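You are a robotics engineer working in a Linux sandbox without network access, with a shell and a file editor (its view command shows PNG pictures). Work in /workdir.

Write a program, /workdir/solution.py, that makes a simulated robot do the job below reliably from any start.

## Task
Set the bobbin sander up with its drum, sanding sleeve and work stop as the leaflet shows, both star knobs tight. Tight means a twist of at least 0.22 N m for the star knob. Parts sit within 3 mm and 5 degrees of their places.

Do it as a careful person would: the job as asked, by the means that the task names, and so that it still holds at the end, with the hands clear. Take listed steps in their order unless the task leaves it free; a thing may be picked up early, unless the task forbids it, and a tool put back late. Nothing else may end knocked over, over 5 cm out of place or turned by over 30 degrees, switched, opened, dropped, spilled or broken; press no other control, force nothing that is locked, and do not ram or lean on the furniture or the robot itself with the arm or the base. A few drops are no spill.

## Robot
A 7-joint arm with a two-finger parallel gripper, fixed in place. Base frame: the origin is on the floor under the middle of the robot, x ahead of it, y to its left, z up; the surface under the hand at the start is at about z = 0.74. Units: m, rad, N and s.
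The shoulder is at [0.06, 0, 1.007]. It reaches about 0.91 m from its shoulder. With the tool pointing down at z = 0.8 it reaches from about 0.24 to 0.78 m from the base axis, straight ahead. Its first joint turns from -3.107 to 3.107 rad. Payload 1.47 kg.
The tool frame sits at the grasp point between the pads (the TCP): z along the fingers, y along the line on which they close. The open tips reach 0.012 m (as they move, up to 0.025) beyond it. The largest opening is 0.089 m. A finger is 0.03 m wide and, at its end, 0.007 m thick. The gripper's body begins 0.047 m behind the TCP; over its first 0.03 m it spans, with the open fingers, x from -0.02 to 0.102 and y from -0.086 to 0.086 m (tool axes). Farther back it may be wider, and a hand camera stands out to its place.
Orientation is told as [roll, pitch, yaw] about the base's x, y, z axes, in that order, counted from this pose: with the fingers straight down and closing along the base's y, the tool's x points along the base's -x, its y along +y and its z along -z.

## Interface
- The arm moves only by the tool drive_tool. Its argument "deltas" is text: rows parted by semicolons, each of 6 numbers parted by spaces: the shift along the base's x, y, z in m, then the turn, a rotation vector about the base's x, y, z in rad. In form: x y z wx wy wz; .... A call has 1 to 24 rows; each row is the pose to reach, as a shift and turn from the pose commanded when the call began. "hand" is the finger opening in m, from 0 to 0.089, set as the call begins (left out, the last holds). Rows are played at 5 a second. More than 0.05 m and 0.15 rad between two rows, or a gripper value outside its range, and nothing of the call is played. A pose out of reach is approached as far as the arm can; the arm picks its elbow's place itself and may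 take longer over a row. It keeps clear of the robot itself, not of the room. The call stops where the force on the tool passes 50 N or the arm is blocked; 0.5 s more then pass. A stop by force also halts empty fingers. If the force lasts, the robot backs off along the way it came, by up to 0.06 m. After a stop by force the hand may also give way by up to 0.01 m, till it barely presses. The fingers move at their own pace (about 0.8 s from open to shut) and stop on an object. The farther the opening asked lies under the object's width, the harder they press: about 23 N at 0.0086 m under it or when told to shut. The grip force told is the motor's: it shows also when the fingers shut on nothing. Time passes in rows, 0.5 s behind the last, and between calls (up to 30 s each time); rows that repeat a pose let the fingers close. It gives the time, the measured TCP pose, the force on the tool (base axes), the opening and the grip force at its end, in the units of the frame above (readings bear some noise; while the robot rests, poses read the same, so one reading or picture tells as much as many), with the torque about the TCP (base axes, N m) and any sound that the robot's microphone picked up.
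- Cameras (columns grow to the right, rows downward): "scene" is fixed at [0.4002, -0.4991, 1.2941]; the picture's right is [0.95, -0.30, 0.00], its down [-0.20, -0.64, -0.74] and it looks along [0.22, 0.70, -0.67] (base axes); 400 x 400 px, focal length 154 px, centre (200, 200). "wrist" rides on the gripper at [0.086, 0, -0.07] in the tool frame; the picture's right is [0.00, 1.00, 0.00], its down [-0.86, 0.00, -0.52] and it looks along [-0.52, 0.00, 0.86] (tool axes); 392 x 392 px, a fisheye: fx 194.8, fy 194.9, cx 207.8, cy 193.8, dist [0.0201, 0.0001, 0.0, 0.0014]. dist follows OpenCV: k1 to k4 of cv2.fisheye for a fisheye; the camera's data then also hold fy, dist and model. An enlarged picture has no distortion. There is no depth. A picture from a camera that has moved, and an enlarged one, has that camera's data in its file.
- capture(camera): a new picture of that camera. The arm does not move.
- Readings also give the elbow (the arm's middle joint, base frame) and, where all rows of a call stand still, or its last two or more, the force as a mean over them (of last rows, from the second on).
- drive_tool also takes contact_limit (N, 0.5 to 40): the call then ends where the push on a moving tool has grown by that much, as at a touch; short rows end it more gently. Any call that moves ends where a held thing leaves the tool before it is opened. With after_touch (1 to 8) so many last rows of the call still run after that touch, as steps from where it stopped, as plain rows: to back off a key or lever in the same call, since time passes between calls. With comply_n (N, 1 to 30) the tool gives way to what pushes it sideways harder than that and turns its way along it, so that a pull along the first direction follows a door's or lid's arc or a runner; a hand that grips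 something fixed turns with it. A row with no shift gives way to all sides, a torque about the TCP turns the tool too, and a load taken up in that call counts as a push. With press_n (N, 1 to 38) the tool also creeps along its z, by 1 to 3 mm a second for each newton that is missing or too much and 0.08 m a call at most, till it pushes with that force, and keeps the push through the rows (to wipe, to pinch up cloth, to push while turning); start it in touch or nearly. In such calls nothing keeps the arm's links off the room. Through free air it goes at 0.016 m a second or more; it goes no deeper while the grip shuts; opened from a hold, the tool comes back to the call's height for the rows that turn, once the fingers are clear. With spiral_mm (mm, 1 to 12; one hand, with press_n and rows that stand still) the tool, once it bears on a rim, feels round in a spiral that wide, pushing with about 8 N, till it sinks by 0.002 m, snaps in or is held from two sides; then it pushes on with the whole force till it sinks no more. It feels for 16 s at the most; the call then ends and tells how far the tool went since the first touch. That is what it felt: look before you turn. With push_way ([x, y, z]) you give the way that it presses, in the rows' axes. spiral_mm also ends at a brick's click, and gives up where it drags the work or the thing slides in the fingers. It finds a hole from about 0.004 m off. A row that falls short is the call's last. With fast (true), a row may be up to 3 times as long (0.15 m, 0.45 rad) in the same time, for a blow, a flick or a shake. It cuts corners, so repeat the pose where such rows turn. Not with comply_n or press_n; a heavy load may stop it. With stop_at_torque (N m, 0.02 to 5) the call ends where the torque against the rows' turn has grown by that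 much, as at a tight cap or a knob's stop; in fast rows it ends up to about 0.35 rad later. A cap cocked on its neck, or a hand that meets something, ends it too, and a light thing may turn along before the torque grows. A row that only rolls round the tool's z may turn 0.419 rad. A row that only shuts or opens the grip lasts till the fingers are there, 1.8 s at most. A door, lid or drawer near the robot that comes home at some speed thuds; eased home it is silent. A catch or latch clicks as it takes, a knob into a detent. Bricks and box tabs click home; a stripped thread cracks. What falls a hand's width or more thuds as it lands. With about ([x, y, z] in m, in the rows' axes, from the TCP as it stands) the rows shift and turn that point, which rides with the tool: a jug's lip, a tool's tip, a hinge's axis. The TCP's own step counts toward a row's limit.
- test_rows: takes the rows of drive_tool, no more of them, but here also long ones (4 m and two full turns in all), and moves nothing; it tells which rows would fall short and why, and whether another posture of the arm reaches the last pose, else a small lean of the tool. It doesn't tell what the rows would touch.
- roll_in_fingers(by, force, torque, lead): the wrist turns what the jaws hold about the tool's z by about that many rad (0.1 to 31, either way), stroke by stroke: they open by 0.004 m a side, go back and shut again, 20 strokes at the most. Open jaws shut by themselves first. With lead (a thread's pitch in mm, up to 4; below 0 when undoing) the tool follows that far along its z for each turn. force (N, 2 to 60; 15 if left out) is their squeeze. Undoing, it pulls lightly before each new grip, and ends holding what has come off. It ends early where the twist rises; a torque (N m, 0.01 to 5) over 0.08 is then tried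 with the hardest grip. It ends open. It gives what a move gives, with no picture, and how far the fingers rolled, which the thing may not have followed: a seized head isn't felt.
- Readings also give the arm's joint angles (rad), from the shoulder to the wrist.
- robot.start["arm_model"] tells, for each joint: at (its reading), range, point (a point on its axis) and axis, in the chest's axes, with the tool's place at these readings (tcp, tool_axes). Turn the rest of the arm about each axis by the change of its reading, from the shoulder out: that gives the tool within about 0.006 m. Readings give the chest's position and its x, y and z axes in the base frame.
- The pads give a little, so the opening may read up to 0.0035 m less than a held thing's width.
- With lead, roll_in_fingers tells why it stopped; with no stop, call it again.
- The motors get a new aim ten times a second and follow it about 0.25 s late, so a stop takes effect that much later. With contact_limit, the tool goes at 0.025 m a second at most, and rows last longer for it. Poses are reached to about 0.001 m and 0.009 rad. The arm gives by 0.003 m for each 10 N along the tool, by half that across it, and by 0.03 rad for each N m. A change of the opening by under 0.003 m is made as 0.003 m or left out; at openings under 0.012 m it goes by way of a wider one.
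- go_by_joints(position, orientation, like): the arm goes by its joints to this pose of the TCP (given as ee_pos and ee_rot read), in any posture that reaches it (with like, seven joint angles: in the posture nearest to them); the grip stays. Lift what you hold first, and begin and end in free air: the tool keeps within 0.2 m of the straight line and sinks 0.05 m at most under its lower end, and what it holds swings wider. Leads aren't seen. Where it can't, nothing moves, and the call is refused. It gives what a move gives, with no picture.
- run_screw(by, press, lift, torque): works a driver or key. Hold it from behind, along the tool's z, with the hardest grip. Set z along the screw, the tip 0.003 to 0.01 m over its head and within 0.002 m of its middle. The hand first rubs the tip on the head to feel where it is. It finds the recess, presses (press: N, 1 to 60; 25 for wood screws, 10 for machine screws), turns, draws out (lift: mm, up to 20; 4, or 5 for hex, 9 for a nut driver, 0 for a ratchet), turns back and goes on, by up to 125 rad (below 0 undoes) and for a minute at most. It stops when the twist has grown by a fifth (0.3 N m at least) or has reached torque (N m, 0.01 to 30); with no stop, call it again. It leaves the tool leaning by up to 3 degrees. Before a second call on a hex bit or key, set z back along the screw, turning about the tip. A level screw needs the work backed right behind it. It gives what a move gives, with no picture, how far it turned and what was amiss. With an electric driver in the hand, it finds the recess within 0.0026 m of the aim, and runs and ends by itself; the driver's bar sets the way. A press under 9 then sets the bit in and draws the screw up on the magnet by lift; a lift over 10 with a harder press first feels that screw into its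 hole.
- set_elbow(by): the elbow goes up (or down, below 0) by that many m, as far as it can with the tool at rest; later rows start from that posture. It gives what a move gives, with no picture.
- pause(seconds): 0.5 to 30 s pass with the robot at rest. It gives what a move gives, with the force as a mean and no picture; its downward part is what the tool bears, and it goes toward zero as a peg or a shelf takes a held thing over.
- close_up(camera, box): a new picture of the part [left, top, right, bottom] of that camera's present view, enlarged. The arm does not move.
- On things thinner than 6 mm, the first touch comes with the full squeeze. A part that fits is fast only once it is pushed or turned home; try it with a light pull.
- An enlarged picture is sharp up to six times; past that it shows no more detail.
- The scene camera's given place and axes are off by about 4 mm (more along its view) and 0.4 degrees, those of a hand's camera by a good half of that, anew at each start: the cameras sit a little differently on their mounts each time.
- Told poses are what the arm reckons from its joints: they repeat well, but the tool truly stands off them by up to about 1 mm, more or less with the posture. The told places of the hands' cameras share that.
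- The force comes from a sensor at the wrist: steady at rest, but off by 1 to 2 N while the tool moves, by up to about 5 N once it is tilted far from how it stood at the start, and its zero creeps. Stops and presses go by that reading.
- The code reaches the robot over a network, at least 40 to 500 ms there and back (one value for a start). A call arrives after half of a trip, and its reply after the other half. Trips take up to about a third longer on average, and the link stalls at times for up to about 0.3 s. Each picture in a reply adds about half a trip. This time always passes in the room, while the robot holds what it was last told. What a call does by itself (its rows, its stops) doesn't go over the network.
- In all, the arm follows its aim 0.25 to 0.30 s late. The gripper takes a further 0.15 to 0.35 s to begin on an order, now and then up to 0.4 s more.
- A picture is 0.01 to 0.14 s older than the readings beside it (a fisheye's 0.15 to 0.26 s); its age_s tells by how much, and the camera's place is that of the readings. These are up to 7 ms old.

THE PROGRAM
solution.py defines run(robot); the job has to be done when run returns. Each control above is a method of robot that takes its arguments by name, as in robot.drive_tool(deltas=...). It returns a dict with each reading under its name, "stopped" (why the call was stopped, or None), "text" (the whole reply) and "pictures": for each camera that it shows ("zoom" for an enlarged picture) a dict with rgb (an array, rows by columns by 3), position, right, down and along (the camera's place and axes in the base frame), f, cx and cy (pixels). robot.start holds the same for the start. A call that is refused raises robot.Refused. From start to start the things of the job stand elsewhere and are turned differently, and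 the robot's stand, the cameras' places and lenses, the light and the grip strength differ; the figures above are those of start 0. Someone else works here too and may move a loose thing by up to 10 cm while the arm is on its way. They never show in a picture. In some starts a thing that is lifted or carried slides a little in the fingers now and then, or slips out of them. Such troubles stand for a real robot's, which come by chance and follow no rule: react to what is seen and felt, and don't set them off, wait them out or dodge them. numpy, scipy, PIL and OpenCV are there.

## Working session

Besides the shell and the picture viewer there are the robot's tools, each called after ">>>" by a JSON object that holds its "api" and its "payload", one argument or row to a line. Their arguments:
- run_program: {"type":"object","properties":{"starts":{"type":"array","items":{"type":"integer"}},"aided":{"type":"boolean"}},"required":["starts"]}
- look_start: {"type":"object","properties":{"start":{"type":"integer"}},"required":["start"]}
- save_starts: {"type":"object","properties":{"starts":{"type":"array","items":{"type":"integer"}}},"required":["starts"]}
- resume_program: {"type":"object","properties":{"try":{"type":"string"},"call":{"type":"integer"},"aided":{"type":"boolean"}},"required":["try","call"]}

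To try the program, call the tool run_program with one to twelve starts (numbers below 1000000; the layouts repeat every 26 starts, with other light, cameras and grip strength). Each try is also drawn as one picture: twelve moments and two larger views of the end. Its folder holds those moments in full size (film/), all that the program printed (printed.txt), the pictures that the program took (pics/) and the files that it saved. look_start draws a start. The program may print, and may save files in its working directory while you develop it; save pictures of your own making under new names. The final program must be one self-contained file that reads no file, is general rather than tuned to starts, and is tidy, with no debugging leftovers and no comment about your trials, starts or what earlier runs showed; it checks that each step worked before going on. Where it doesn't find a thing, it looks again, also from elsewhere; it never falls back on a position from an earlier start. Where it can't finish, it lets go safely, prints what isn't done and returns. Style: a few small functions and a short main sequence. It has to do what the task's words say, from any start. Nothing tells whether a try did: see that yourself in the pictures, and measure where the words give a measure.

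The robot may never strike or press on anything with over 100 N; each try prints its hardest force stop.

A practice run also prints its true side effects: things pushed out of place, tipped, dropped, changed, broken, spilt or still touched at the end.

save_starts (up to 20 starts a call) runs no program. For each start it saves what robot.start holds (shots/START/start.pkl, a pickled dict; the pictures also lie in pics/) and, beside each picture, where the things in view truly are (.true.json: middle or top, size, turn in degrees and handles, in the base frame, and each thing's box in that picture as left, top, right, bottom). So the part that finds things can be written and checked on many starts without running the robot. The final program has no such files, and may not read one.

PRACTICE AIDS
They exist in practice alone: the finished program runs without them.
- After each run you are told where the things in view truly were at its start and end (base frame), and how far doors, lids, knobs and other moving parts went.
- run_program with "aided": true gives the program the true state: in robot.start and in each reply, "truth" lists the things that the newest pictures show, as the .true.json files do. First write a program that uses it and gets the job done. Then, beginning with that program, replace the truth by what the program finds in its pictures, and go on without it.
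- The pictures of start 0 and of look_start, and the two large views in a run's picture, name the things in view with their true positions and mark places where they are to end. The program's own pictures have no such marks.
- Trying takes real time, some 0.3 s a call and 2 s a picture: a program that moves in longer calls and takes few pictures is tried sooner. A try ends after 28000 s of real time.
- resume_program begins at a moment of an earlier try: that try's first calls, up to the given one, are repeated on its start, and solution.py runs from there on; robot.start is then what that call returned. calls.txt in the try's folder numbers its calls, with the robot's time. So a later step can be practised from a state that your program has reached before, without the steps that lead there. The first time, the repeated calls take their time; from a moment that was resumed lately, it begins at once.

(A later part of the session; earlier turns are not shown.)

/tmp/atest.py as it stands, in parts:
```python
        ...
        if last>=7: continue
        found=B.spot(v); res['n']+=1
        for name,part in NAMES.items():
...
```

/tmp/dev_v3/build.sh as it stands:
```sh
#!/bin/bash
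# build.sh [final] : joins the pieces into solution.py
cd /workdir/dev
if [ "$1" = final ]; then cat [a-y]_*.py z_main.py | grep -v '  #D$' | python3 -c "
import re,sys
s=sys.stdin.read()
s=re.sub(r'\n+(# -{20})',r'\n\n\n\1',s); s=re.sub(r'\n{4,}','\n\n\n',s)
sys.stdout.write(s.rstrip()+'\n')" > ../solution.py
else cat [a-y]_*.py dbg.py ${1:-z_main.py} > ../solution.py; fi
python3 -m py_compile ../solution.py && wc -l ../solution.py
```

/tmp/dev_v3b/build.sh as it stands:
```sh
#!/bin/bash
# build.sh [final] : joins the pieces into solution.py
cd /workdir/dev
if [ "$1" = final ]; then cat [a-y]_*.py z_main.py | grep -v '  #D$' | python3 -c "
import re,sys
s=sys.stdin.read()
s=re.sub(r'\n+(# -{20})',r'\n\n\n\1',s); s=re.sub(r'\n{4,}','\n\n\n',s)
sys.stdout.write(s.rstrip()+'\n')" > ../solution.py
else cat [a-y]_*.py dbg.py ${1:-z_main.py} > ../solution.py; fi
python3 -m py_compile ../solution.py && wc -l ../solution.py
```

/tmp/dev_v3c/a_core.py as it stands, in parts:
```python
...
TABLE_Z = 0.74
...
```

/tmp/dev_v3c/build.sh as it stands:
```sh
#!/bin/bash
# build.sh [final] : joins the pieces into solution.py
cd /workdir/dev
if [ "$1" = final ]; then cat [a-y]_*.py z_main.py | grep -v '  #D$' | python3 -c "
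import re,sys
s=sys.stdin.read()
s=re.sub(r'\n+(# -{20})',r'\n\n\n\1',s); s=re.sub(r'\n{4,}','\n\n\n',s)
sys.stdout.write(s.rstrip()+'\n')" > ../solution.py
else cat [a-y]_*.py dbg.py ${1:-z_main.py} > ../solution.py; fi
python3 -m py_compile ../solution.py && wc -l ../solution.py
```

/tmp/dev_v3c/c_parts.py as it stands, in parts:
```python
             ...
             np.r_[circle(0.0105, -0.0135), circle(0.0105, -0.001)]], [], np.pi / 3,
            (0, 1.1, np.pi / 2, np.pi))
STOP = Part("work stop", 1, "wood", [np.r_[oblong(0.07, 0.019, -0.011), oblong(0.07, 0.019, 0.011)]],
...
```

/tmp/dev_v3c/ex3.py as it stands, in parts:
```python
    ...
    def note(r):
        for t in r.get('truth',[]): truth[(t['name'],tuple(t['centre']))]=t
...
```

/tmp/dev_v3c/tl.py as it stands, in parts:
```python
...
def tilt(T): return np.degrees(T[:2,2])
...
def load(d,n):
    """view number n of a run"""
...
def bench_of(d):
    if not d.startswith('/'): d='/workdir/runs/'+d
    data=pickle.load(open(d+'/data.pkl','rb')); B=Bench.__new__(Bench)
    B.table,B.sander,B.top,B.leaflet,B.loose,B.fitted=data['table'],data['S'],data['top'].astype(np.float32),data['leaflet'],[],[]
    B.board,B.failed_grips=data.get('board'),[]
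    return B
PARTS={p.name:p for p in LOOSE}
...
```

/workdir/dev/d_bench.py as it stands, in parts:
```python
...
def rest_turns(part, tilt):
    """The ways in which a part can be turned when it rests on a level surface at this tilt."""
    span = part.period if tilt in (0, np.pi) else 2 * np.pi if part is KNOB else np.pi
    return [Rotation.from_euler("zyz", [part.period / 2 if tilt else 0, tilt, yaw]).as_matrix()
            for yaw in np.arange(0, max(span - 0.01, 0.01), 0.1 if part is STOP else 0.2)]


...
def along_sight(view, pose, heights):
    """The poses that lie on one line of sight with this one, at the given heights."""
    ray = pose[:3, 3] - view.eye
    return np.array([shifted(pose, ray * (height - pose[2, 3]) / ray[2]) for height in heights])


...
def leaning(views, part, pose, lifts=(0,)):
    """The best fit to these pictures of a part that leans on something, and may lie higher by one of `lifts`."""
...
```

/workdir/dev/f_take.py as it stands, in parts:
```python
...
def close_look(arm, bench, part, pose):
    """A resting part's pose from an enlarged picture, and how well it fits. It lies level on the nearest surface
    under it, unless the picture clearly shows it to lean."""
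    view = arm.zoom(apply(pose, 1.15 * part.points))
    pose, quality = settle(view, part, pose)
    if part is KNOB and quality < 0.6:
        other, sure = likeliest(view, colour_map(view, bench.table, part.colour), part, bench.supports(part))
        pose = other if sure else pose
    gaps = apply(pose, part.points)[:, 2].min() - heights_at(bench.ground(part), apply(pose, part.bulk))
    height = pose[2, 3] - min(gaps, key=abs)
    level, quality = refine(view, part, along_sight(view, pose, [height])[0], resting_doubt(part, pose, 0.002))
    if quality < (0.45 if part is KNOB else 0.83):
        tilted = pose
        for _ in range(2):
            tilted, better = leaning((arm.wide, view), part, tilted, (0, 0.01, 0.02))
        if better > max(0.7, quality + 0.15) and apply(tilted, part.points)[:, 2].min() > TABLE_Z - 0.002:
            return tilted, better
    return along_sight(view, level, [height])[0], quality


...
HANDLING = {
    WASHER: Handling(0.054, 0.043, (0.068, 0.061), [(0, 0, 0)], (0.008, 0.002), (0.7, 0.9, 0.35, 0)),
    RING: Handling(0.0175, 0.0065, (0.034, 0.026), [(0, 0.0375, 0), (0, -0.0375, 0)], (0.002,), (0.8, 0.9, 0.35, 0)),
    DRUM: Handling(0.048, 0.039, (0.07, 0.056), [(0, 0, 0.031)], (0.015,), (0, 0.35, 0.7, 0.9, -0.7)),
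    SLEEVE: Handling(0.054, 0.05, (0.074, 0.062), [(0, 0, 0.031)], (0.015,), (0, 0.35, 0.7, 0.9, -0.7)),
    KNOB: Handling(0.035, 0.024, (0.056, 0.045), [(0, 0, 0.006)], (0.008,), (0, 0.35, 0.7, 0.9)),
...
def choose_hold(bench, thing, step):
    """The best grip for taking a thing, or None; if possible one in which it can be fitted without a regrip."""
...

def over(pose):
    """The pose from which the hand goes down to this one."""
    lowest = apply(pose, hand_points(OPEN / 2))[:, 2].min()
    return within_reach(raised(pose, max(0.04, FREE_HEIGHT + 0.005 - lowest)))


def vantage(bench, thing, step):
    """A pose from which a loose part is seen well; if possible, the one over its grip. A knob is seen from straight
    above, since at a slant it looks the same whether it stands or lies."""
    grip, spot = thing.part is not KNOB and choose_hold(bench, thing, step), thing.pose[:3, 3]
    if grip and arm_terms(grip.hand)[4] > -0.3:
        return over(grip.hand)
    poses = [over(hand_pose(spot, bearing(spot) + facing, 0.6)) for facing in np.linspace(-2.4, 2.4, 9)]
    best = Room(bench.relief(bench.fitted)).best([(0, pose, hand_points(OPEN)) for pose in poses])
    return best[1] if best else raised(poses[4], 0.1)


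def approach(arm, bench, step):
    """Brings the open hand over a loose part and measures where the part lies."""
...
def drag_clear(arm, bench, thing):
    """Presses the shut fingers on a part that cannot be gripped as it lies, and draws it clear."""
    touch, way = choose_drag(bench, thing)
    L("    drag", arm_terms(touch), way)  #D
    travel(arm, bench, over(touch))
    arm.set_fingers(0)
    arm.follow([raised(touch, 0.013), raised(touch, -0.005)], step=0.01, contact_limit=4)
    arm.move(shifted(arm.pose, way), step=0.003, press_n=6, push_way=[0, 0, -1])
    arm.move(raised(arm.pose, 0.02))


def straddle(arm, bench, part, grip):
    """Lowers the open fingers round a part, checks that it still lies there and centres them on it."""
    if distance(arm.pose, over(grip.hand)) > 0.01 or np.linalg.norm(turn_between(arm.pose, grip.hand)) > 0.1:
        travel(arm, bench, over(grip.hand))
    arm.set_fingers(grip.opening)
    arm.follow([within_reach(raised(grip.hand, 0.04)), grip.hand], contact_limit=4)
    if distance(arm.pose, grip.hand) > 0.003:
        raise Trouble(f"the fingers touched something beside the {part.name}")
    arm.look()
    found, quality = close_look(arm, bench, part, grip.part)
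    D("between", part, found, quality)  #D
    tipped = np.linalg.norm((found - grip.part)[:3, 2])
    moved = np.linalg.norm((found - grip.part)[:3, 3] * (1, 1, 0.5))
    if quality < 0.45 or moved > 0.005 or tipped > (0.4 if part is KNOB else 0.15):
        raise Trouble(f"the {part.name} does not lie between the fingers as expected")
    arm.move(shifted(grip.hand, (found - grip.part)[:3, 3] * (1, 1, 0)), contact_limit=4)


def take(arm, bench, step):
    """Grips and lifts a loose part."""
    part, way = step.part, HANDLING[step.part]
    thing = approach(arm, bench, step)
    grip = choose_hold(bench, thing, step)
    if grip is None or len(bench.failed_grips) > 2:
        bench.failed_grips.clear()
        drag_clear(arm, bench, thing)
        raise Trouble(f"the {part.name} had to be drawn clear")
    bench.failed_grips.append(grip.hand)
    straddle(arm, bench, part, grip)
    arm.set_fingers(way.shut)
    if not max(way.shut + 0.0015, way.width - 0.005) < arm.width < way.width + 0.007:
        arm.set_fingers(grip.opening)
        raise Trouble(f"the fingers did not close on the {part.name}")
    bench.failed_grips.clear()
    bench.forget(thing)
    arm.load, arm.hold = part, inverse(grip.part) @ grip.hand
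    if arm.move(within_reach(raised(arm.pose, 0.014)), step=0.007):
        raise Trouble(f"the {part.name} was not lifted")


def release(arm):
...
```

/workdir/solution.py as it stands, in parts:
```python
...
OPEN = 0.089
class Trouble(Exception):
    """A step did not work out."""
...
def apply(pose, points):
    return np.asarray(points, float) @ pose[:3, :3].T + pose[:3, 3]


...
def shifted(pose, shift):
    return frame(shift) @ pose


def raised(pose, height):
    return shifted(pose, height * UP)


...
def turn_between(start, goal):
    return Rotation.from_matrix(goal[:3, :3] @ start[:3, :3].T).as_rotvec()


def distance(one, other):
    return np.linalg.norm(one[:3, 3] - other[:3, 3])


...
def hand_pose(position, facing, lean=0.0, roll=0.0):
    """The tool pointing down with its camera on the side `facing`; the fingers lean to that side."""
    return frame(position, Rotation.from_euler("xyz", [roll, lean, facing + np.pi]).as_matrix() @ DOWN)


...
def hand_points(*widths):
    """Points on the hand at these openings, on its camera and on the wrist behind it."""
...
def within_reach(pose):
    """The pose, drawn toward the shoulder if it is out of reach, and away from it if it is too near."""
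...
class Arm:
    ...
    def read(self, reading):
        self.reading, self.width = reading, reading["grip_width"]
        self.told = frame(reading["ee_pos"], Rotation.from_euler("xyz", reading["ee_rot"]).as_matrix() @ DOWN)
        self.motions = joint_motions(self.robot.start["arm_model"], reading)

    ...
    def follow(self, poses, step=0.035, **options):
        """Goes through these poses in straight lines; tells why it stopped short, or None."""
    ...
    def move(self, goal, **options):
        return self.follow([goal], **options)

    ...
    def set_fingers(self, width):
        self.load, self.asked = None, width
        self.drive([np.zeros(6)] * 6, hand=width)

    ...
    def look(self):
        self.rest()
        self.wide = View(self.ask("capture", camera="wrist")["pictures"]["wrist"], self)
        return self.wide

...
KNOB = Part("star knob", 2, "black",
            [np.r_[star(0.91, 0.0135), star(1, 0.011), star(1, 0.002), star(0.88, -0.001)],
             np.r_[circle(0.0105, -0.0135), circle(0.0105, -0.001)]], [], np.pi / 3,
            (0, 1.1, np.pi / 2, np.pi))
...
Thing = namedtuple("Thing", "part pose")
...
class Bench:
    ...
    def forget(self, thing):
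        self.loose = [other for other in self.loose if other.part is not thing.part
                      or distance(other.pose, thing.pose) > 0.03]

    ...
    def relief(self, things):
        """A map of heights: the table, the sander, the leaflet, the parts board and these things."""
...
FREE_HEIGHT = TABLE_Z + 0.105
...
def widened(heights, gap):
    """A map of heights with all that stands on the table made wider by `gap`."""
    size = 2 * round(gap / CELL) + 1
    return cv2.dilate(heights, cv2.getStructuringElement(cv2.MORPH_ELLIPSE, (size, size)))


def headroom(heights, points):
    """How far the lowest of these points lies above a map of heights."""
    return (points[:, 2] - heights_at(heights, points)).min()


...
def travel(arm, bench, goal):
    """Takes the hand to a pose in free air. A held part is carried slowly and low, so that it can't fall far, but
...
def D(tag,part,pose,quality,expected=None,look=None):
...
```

View /tmp/a.png

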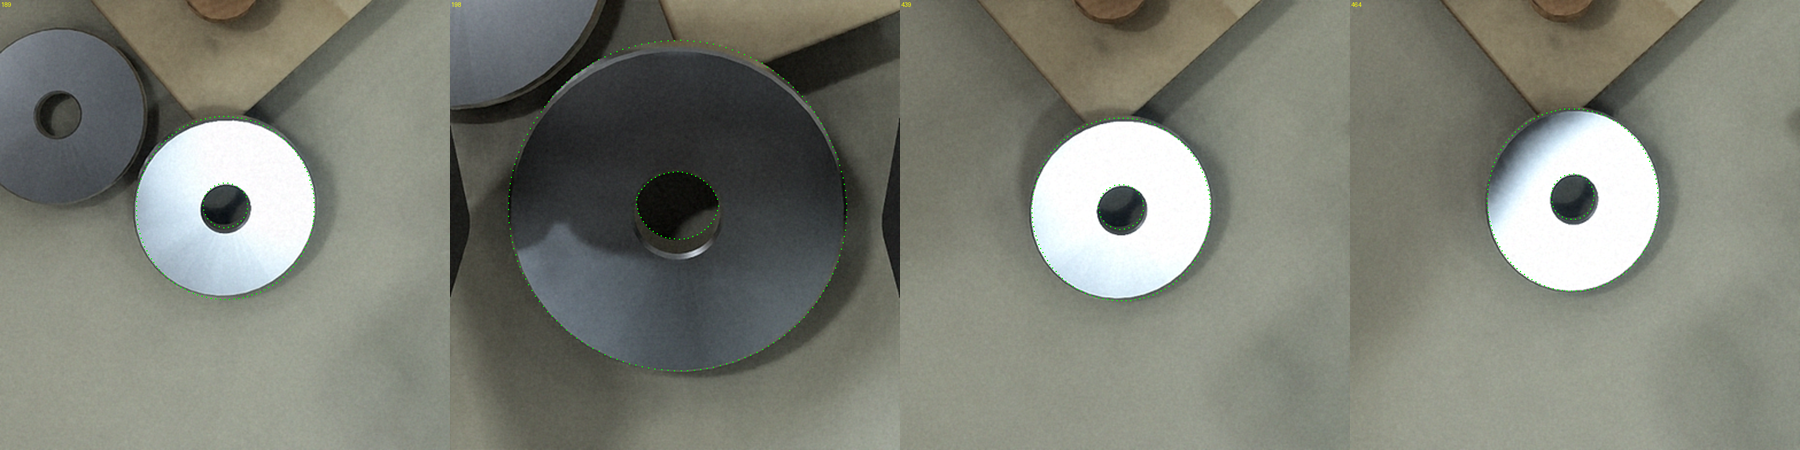

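```bash
cd /workdir; grep -n -v '^  #' runs/060_start28/log.txt | grep -v 'spot \|colour\|check' | sed -n "/STEP stud/,\$p" | grep -v 'NOTE [dtsw][rha][uron][mokd]' | uniq -c -f1 | cut -c1-200 | head -70
```

```text
      1 1350:STEP stud's star knob
      1 1360:    close star knob @808 [ 0.4304 -0.3289  0.7582] q=0.78 tilt=[-56.4   9.9] | true [0.43, -0.331, 0.758] tilt 90 yaw 80.0 err=[0.4 2.1 0.2]
      1 1361:    hold star knob 8.6 [ 0.4771 -0.75    0.769   0.5766  0.9703 -0.0001] (0.056,) 0.363
      1 1369:    between star knob @815 [ 0.43   -0.3293  0.7593] q=0.70 tilt=[-56.4  10.2] | true [0.43, -0.331, 0.758] tilt 90 yaw 80.0 err=[-0.   1.7  1.3]
      1 1373:TROUBLE the stud's star knob needs another hold
      2 1380:    NOTE star knob [0.43, -0.331, 0.772] tilt 90
      1 1384:    setdown [ 0.5115 -0.7559  0.7752  0.0578 -0.6     0.    ] 0.9999999999999999 [ 0.424  -0.344   0.7535]
      2 1391:    NOTE star knob [0.423, -0.345, 0.768] tilt 1
      2 1400:    NOTE star knob [0.423, -0.345, 0.754] tilt 0
      2 1409:    NOTE star knob [0.423, -0.345, 0.753] tilt 0
      1 1443:    close star knob @858 [ 0.4233 -0.3431  0.7535] q=1.00 tilt=[ 0. -0.] | true [0.423, -0.345, 0.753] tilt 0 yaw 109.0 err=[0.3 1.9 0.5]
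      1 1444:    hold star knob 0.0 [ 0.4997 -0.7568  0.7758 -0.471  -0.0003  0.0002] (0.056,) 0.225
      1 1451:    between star knob @864 [ 0.4234 -0.3436  0.7535] q=0.70 tilt=[ 0.1 -0.1] | true [0.423, -0.345, 0.753] tilt 0 yaw 109.0 err=[0.4 1.4 0.5]
      1 1457:    DROP stud's star knob at [0.4964 0.0367 0.8196] of 25 31
      1 1459:TROUBLE the stud's star knob was let go in practice
      2 1465:    NOTE star knob [0.417, 0.089, 0.753] tilt 180
      1 1499:    close star knob @889 [0.4154 0.0908 0.7535] q=0.95 tilt=[0. 0.] | true [0.417, 0.089, 0.753] tilt 180 yaw -76.0 err=[-1.6  1.8  0.5]
      1 1500:    hold star knob 10.2 [ 0.3669  0.2734  0.7698 -1.5891  0.9416 -0.0002] (0.056,) 0.291
      1 1508:    between star knob @896 [0.4158 0.0915 0.7535] q=0.77 tilt=[0. 0.] | true [0.417, 0.089, 0.753] tilt 180 yaw -76.0 err=[-1.2  2.5  0.5]
      1 1512:TROUBLE the stud's star knob needs another hold
      2 1518:    NOTE star knob [0.417, 0.089, 0.767] tilt 180
      6 1521:    hold star knob NONE
      1 1527:    hold star knob 9.1 [ 0.4887  0.9551  0.7761  2.5355 -0.5     0.    ] (0.056,) 0.321
      1 1558:    close star knob @917 [0.4276 0.1424 0.7535] q=1.00 tilt=[0. 0.] | true [0.428, 0.142, 0.753] tilt 180 yaw -59.0 err=[-0.4  0.4  0.5]
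      1 1559:    hold star knob 10.2 [ 0.3877  0.3553  0.7698  0.7186  0.9418 -0.    ] (0.056,) 0.428
      1 1572:    between star knob @925 [0.428  0.1423 0.7535] q=0.53 tilt=[ 0. -0.] | true [0.428, 0.142, 0.753] tilt 180 yaw -59.0 err=[-0.   0.3  0.5]
      1 1576:TROUBLE the stud's star knob needs another hold
      2 1583:    NOTE star knob [0.428, 0.142, 0.767] tilt 180
      6 1586:    hold star knob NONE
      1 1592:    hold star knob 9.1 [ 0.4887  0.9551  0.7761  2.5355 -0.5     0.    ] (0.056,) 0.321
      1 1615:    guess star knob @945 [0.6323 0.0738 0.7842] q=0.23 tilt=[-0.  57.3] | true [0.605, 0.01, 0.865] tilt 0 yaw 90.0 err=[ 27.3  63.8 -80.8]
      1 1633:    guess star knob @953 [0.618  0.0714 0.7795] q=0.31 tilt=[-0. -0.] | true [0.605, 0.01, 0.865] tilt 0 yaw 90.0 err=[ 13.   61.4 -85.5]
      1 1659:    close star knob @967 [0.3829 0.3807 0.7568] q=0.41 tilt=[ 3.8 50.9] | true [0.387, 0.384, 0.756] tilt 53 yaw -50.0 err=[-4.1 -3.3  0.8]
      1 1685:    close star knob @981 [0.3829 0.3809 0.7568] q=0.43 tilt=[ 3.8 50.9] | true [0.387, 0.384, 0.756] tilt 53 yaw -50.0 err=[-4.1 -3.1  0.8]
      1 1712:    close star knob @996 [0.3828 0.3807 0.7568] q=0.42 tilt=[ 3.8 50.9] | true [0.387, 0.384, 0.756] tilt 53 yaw -50.0 err=[-4.2 -3.3  0.8]
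      1 1738:    close star knob @1010 [0.3845 0.3832 0.7535] q=0.33 tilt=[0. 0.] | true [0.387, 0.384, 0.756] tilt 53 yaw -50.0 err=[-2.5 -0.8 -2.5]
      1 1765:    close star knob @1025 [0.3854 0.3845 0.7552] q=0.96 tilt=[-40.2 -19.8] | true [0.387, 0.384, 0.756] tilt 53 yaw -50.0 err=[-1.6  0.5 -0.8]
      1 1766:    hold star knob 0.0 [ 0.4877  0.8828  0.7691 -0.3582  0.8966  0.053 ] (0.056,) 0.361
      1 1777:    between star knob @1031 [0.3851 0.3842 0.7566] q=0.51 tilt=[-41.8 -16.2] | true [0.387, 0.384, 0.756] tilt 53 yaw -50.0 err=[-1.9  0.2  0.6]
      1 1787:    held star knob @1040 [0.5673 0.1124 0.8363] q=1.00 tilt=[-0.7 -0.1] off=[ 0.6 -0.1  0.6] rot=[-0.2 -0.5 -0.2] | true [0.567, 0.111, 0.836] tilt 1 yaw -41.0 err=[0.3 1.4 0.3]
      1 1788:    line_up 1.57 0.015 [-0.6134 -0.8384 -0.0503]
      1 1794:    held star knob @1045 [0.5664 0.111  0.8252] q=1.00 tilt=[-0.   0.2] off=[ 0.4 -0.   0.2] rot=[ 0.1 -0.2 -0.1] | true [0.566, 0.11, 0.825] tilt 1 yaw -41.0 err=[0.4 1.  0.2]
      1 1795:    line_up 0.54 0.003 [-0.6382 -0.6128  0.2267]
      1 1797:    left 0.8 try 0 [1.3, -0.6, 0.3]
      1 1800:    lowered star knob @1048 [0.5673 0.1113 0.8095] q=0.00 tilt=[0. 0.] | true [0.567, 0.11, 0.809] tilt 0 yaw -40.0 err=[0.3 1.3 0.5]
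      1 1851:    strokes 12
      1 1860:S [0.6051 0.0121 0.766 ] 0.048678291914507996 errors [ 0.   1.1  1.  -0.2 -0.5 -0.3 -0.1 -1.6  3.9  1.1  1.  -1.7 -0.5] board [0.5399 0.2704]
```

```bash
cd /workdir; python3 - <<'E'
def sub(f,a,b):
    s=open('dev/'+f).read(); assert s.count(a)==1,(f,a,s.count(a)); open('dev/'+f,'w').write(s.replace(a,b))
f='f_take.py'
sub(f,'''def over(pose):
    """The pose from which the hand goes down to this one."""
    lowest = apply(pose, hand_points(OPEN / 2))[:, 2].min()
    return within_reach(raised(pose, max(0.04, FREE_HEIGHT + 0.005 - lowest)))
''','''def over(bench, pose):
    """The pose from which the hand goes down to this one; its fingers are free to open and shut there."""
    heights = np.maximum(widened(bench.relief(bench.fitted), 0.008), FREE_HEIGHT)
    return within_reach(raised(pose, max(0.04, 0.005 - headroom(heights, apply(pose, hand_points(0, OPEN / 2, OPEN))))))
''')
sub(f,'return over(grip.hand)','return over(bench, grip.hand)')
sub(f,'[over(hand_pose(spot,','[over(bench, hand_pose(spot,')
sub(f,'''    travel(arm, bench, over(touch))
    arm.set_fingers(0)
    arm.follow([raised(touch, 0.013), raised(touch, -0.005)], step=0.01, contact_limit=4)
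''','''    travel(arm, bench, over(bench, touch))
    arm.set_fingers(0)
    arm.follow([raised(touch, 0.013), raised(touch, -0.005)], step=0.01, contact_limit=4)
    if distance(arm.pose, touch) > 0.015:
        raise Trouble(f"the fingers touched something over the {thing.part.name}")
''')
s=open('dev/'+f).read()
sub(f,s[s.index('def straddle('):s.index('    arm.set_fingers(way.shut)')],'''def straddle(arm, bench, part, grip):
    """Lowers the open fingers round a part, and measures from there where it lies."""
    above = over(bench, grip.hand)
    if distance(arm.pose, above) > 0.01 or np.linalg.norm(turn_between(arm.pose, above)) > 0.1:
        travel(arm, bench, above)
    arm.set_fingers(grip.opening)
    arm.follow([within_reach(raised(grip.hand, 0.04)), grip.hand], contact_limit=4)
    if distance(arm.pose, grip.hand) > 0.003:
        raise Trouble(f"the fingers touched something beside the {part.name}")
    arm.look()
    pose, quality = close_look(arm, bench, part, grip.part)
    D("between", part, pose, quality)  #D
    if quality < 0.45:
        raise Trouble(f"the {part.name} is not seen between the fingers")
    return Thing(part, pose)


def reach_for(arm, bench, step):
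    """Centres the open fingers on a loose part, anew if it lies otherwise than it seemed to; gives the grip. A part
    that can't be got at is drawn clear instead."""
    thing = approach(arm, bench, step)
    while len(bench.failed_grips) < 3:
        bench.forget(thing)
        bench.loose.append(thing)
        grip = choose_hold(bench, thing, step)
        if grip is None:
            break
        bench.failed_grips.append(grip.hand)
        thing = straddle(arm, bench, step.part, grip)
        turn, shift = (thing.pose - grip.part)[:3, 2:].T
        if np.linalg.norm(shift * (1, 1, 0.5)) < 0.005 and np.linalg.norm(turn) < (0.4 if step.part is KNOB else 0.15):
            arm.move(shifted(grip.hand, shift * (1, 1, 0)), contact_limit=4)
            return grip
    bench.failed_grips.clear()
    drag_clear(arm, bench, thing)
    raise Trouble(f"the {step.part.name} had to be drawn clear")


def take(arm, bench, step):
    """Grips and lifts a loose part."""
    part, way = step.part, HANDLING[step.part]
    grip = reach_for(arm, bench, step)
''')
sub(f,'''    bench.failed_grips.clear()
    bench.forget(thing)
    arm.load''','''    bench.failed_grips.clear()
    bench.forget(Thing(part, grip.part))
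    arm.load''')
E
dev/build.sh final; python3 dev/lint.py; sed -n '/^def reach_for/,/^def release/p' solution.py
```

```text
1583 ../solution.py
unused globals set()
unused attrs set() {'__init__'}
def reach_for(arm, bench, step):
    """Centres the open fingers on a loose part, anew if it lies otherwise than it seemed to; gives the grip. A part
    that can't be got at is drawn clear instead."""
    thing = approach(arm, bench, step)
    while len(bench.failed_grips) < 3:
        bench.forget(thing)
        bench.loose.append(thing)
        grip = choose_hold(bench, thing, step)
        if grip is None:
            break
        bench.failed_grips.append(grip.hand)
        thing = straddle(arm, bench, step.part, grip)
        turn, shift = (thing.pose - grip.part)[:3, 2:].T
        if np.linalg.norm(shift * (1, 1, 0.5)) < 0.005 and np.linalg.norm(turn) < (0.4 if step.part is KNOB else 0.15):
            arm.move(shifted(grip.hand, shift * (1, 1, 0)), contact_limit=4)
            return grip
    bench.failed_grips.clear()
    drag_clear(arm, bench, thing)
    raise Trouble(f"the {step.part.name} had to be drawn clear")


def take(arm, bench, step):
    """Grips and lifts a loose part."""
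    part, way = step.part, HANDLING[step.part]
    grip = reach_for(arm, bench, step)
    arm.set_fingers(way.shut)
    if not max(way.shut + 0.0015, way.width - 0.005) < arm.width < way.width + 0.007:
        arm.set_fingers(grip.opening)
        raise Trouble(f"the fingers did not close on the {part.name}")
    bench.failed_grips.clear()
    bench.forget(Thing(part, grip.part))
    arm.load, arm.hold = part, inverse(grip.part) @ grip.hand
    if arm.move(within_reach(raised(arm.pose, 0.014)), step=0.007):
        raise Trouble(f"the {part.name} was not lifted")


def release(arm):
```

```bash
cd /workdir; cat > /tmp/lean.py <<'E'
# level against leaning fits on all close looks of some runs
import sys
exec(open('/workdir/dev/tl.py').read())
np.set_printoptions(precision=3,suppress=True,linewidth=200)
for r in sys.argv[1:]:
    d='/workdir/runs/'+r; B=bench_of(r)
    for f in sorted(glob.glob(d+'/note*.pkl'),key=lambda f:int(re.findall(r'note(\d+)',f)[0])):
        q=pickle.load(open(f,'rb')); n=int(re.findall(r'note(\d+)',f)[0])
        if q['tag'] not in('close','unseen','guess','between') or q['quality']>0.7 or not q['true']: continue
        part=PARTS[q['part']]; e=np.linalg.norm(q['true']['centre']-q['pose'][:3,3])
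        if e>0.03 and q['quality']<0.3: continue
        v=load(r,n); m=n-1
        while True:
            try:
                w=load(r,m)
                if w.dist is not None: break
            except Exception: pass
            m-=1
        t=q['pose']
        for _ in range(2): t,b=leaning((w,v),part,t,(0,0.01,0.02))
        print(r,n,q['tag'],part.name,'q',round(q['quality'],2),'better',round(b,2),'tilt',round(np.degrees(np.arccos(np.clip(t[2,2],-1,1)))),'level',round(np.degrees(np.arccos(np.clip(q['pose'][2,2],-1,1)))),'true',q['true']['tilt'],'err',round(e*1000,1),round(1000*np.linalg.norm(q['true']['centre']-t[:3,3]),1),flush=True)
E
time python3 /tmp/lean.py 060_start36 060_start28 060_start32 060_start37 060_start38
```

```text
060_start36 113 unseen washer q 0.16 better 0.67 tilt 16 level 0 true 20 err 7.0 3.6
060_start36 121 guess washer q 0.49 better 0.77 tilt 23 level 0 true 20 err 9.4 4.3
060_start36 189 close washer q 0.46 better 0.89 tilt 20 level 0 true 16 err 7.4 5.5
060_start36 219 close washer q 0.43 better 0.9 tilt 32 level 0 true 16 err 7.3 4.3
060_start36 439 close washer q 0.42 better 0.9 tilt 20 level 0 true 16 err 7.3 5.0
060_start36 451 close washer q 0.44 better 0.9 tilt 20 level 0 true 16 err 7.5 5.3
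060_start36 493 close washer q 0.4 better 0.91 tilt 20 level 0 true 16 err 7.2 4.9
060_start36 502 close washer q 0.43 better 0.91 tilt 20 level 0 true 16 err 7.3 4.9
060_start36 512 close washer q 0.44 better 0.9 tilt 20 level 0 true 16 err 7.4 5.2
060_start36 524 close washer q 0.43 better 0.9 tilt 20 level 0 true 16 err 7.3 5.1
060_start36 533 close washer q 0.44 better 0.9 tilt 20 level 0 true 16 err 7.3 5.2
060_start36 546 close washer q 0.46 better 0.9 tilt 20 level 0 true 16 err 7.6 6.0
060_start36 574 close washer q 0.47 better 0.86 tilt 21 level 0 true 16 err 7.3 5.1
060_start36 580 between washer q 0.29 better 0.7 tilt 20 level 0 true 16 err 7.8 3.3
060_start36 652 guess washer q 0.43 better 0.7 tilt 1 level 0 true 0 err 33.8 4.0
060_start36 832 guess star knob q 0.37 better 0.38 tilt 16 level 0 true 0 err 105.1 101.0
060_start28 78 close washer q 0.68 better 0.69 tilt 2 level 0 true 0 err 1.9 2.5
060_start28 925 between star knob q 0.53 better 0.66 tilt 165 level 180 true 180 err 0.6 1.4
060_start28 953 guess star knob q 0.31 better 0.35 tilt 32 level 0 true 0 err 106.1 102.4
060_start28 967 close star knob q 0.41 better 0.49 tilt 60 level 63 true 53 err 5.3 6.2
060_start28 981 close star knob q 0.43 better 0.51 tilt 65 level 63 true 53 err 5.2 7.2
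060_start28 996 close star knob q 0.42 better 0.47 tilt 62 level 63 true 53 err 5.4 6.2
060_start28 1010 close star knob q 0.33 better 0.48 tilt 24 level 0 true 53 err 3.6 9.5
060_start28 1031 between star knob q 0.51 better 0.78 tilt 52 level 51 true 53 err 2.0 1.9
060_start32 107 between washer q 0.69 better 0.79 tilt 7 level 0 true 0 err 0.4 1.1
060_start32 500 guess star knob q 0.32 better 0.39 tilt 94 level 90 true 0 err 179.6 183.1
060_start32 594 guess star knob q 0.5 better 0.71 tilt 25 level 0 true 53 err 3.8 64.8
060_start32 600 guess star knob q 0.31 better 0.41 tilt 31 level 0 true 53 err 10.7 21.2
060_start32 609 close star knob q 0.46 better 0.58 tilt 55 level 63 true 53 err 4.9 5.2
060_start32 616 between star knob q 0.28 better 0.42 tilt 32 level 63 true 53 err 10.8 56.4
060_start32 635 close star knob q 0.49 better 0.54 tilt 60 level 63 true 53 err 4.9 4.9
060_start32 641 between star knob q 0.26 better 0.3 tilt 80 level 63 true 53 err 4.9 5.6
060_start32 660 close star knob q 0.4 better 0.58 tilt 36 level 0 true 53 err 3.3 8.2
060_start32 668 close star knob q 0.45 better 0.58 tilt 53 level 63 true 53 err 5.1 5.6
060_start32 677 close star knob q 0.53 better 0.95 tilt 51 level 63 true 53 err 1.0 1.0
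060_start32 684 between star knob q 0.56 better 0.81 tilt 54 level 63 true 53 err 2.5 1.5
060_start37 73 close washer q 0.44 better 0.91 tilt 28 level 0 true 16 err 7.3 3.9
060_start37 262 close washer q 0.55 better 0.84 tilt 23 level 0 true 16 err 7.1 1.8
060_start37 363 between star knob q 0.67 better 0.76 tilt 176 level 180 true 180 err 1.5 3.3
060_start38 463 between star knob q 0.65 better 0.88 tilt 61 level 63 true 63 err 2.8 1.3
060_start38 687 guess star knob q 0.39 better 0.43 tilt 12 level 0 true 0 err 106.8 108.1
real	1m14.325s
user	1m14.251s
sys	0m0.148s
```

```bash
cd /workdir; cat > /tmp/spin.py <<'E'
exec(open('/workdir/dev/tl.py').read())
from collections import Counter
C=Counter()
for f in sorted(glob.glob('/workdir/runs/0[4-6]*/note*_[cb][le][ot]*.pkl')):
    q=pickle.load(open(f,'rb'))
    if q['part']!='star knob' or not q['true'] or not 20<q['true']['tilt']<170: continue
    if np.linalg.norm(q['true']['centre']-q['pose'][:3,3])>0.012: continue
    C[f.split('/')[-2],q['true']['tilt'],tuple(np.round(q['true']['centre'][:2],2))]+=1
    if q['quality']>0.8 and q['true']['tilt']<60:
        down=-q['pose'][2,:3]
        print(f[14:],q['true']['tilt'],round(q['quality'],2),'fit tilt',round(np.degrees(np.arccos(q['pose'][2,2]))),'spin',round(np.degrees(np.arctan2(down[1],down[0]))%60))
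print(Counter(k[1] for k in C))
E
python3 /tmp/spin.py
```

```text
060_start28/note1025_close.pkl 53 0.96 fit tilt 51 spin 8
Counter({90: 15, 62: 5, 63: 3, 53: 2})
```

```bash
cd /workdir; python3 - <<'E'
def sub(f,a,b):
    s=open('dev/'+f).read(); assert s.count(a)==1,(f,a,s.count(a)); open('dev/'+f,'w').write(s.replace(a,b))
sub('c_parts.py','(0, 1.1, np.pi / 2, np.pi))','(0, 0.92, 1.1, np.pi / 2, np.pi))')
sub('d_bench.py','''    """The ways in which a part can be turned when it rests on a level surface at this tilt."""''','''    """The ways in which a part can be turned when it rests on a level surface at this tilt. A knob that is tilted
    by less than a radian rests on one lobe, else on two."""''')
sub('d_bench.py','part.period / 2 if tilt else 0','part.period / 2 if tilt > 1 else 0')
sub('f_take.py','''        if better > max(0.7, quality + 0.15) and apply(tilted, part.points)[:, 2].min() > TABLE_Z - 0.002:
            return tilted, better
''','''        sunk = max(0, TABLE_Z - apply(tilted, part.points)[:, 2].min())
        if better > max(0.7, quality + 0.15) and sunk < 0.008:
            return along_sight(view, tilted, [tilted[2, 3] + sunk])[0], better
''')
E
sed -i 's/found=B.spot(v); /found=B.spot(v); found=found[0] if isinstance(found,tuple) else found; /' /tmp/atest.py
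tail -1 /tmp/a_new.txt; time python3 /tmp/atest.py /workdir/dev 054_start2{0,1,2,3,4,5,6,7} > /tmp/a_new2.txt; tail -1 /tmp/a_new2.txt; diff <(cut -c1-60 /tmp/a_new.txt) <(cut -c1-60 /tmp/a_new2.txt)
```

```text
[('n', 389), (('drum washer', 'false'), 5), (('drum washer', 'hit'), 94), (('drum washer', 'miss'), 12), (('rubber drum', 'false'), 1), (('rubber drum', 'hit'), 47), (('sanding sleeve', 'hit'), 41), (('sanding sleeve', 'miss'), 2), (('star knob', 'hit'), 197), (('star knob', 'miss'), 3), (('throat ring', 'hit'), 55), (('throat ring', 'miss'), 13), (('work stop', 'false'), 2), (('work stop', 'hit'), 108), (('work stop', 'miss'), 38), (('work stop', 'tilt'), 2)]
[('n', 389), (('drum washer', 'false'), 5), (('drum washer', 'hit'), 94), (('drum washer', 'miss'), 12), (('rubber drum', 'false'), 1), (('rubber drum', 'hit'), 47), (('sanding sleeve', 'hit'), 41), (('sanding sleeve', 'miss'), 2), (('star knob', 'hit'), 197), (('star knob', 'miss'), 3), (('throat ring', 'hit'), 55), (('throat ring', 'miss'), 13), (('work stop', 'false'), 2), (('work stop', 'hit'), 108), (('work stop', 'miss'), 38), (('work stop', 'tilt'), 2)]
real	8m33.250s
user	9m28.806s
sys	0m49.071s
```

```bash
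cd /workdir; echo 'SEED=11;CHANCE=0.7;WHICH=range(8)' > dev/params.txt; dev/build.sh ex14.py
```

```text
1674 ../solution.py
```

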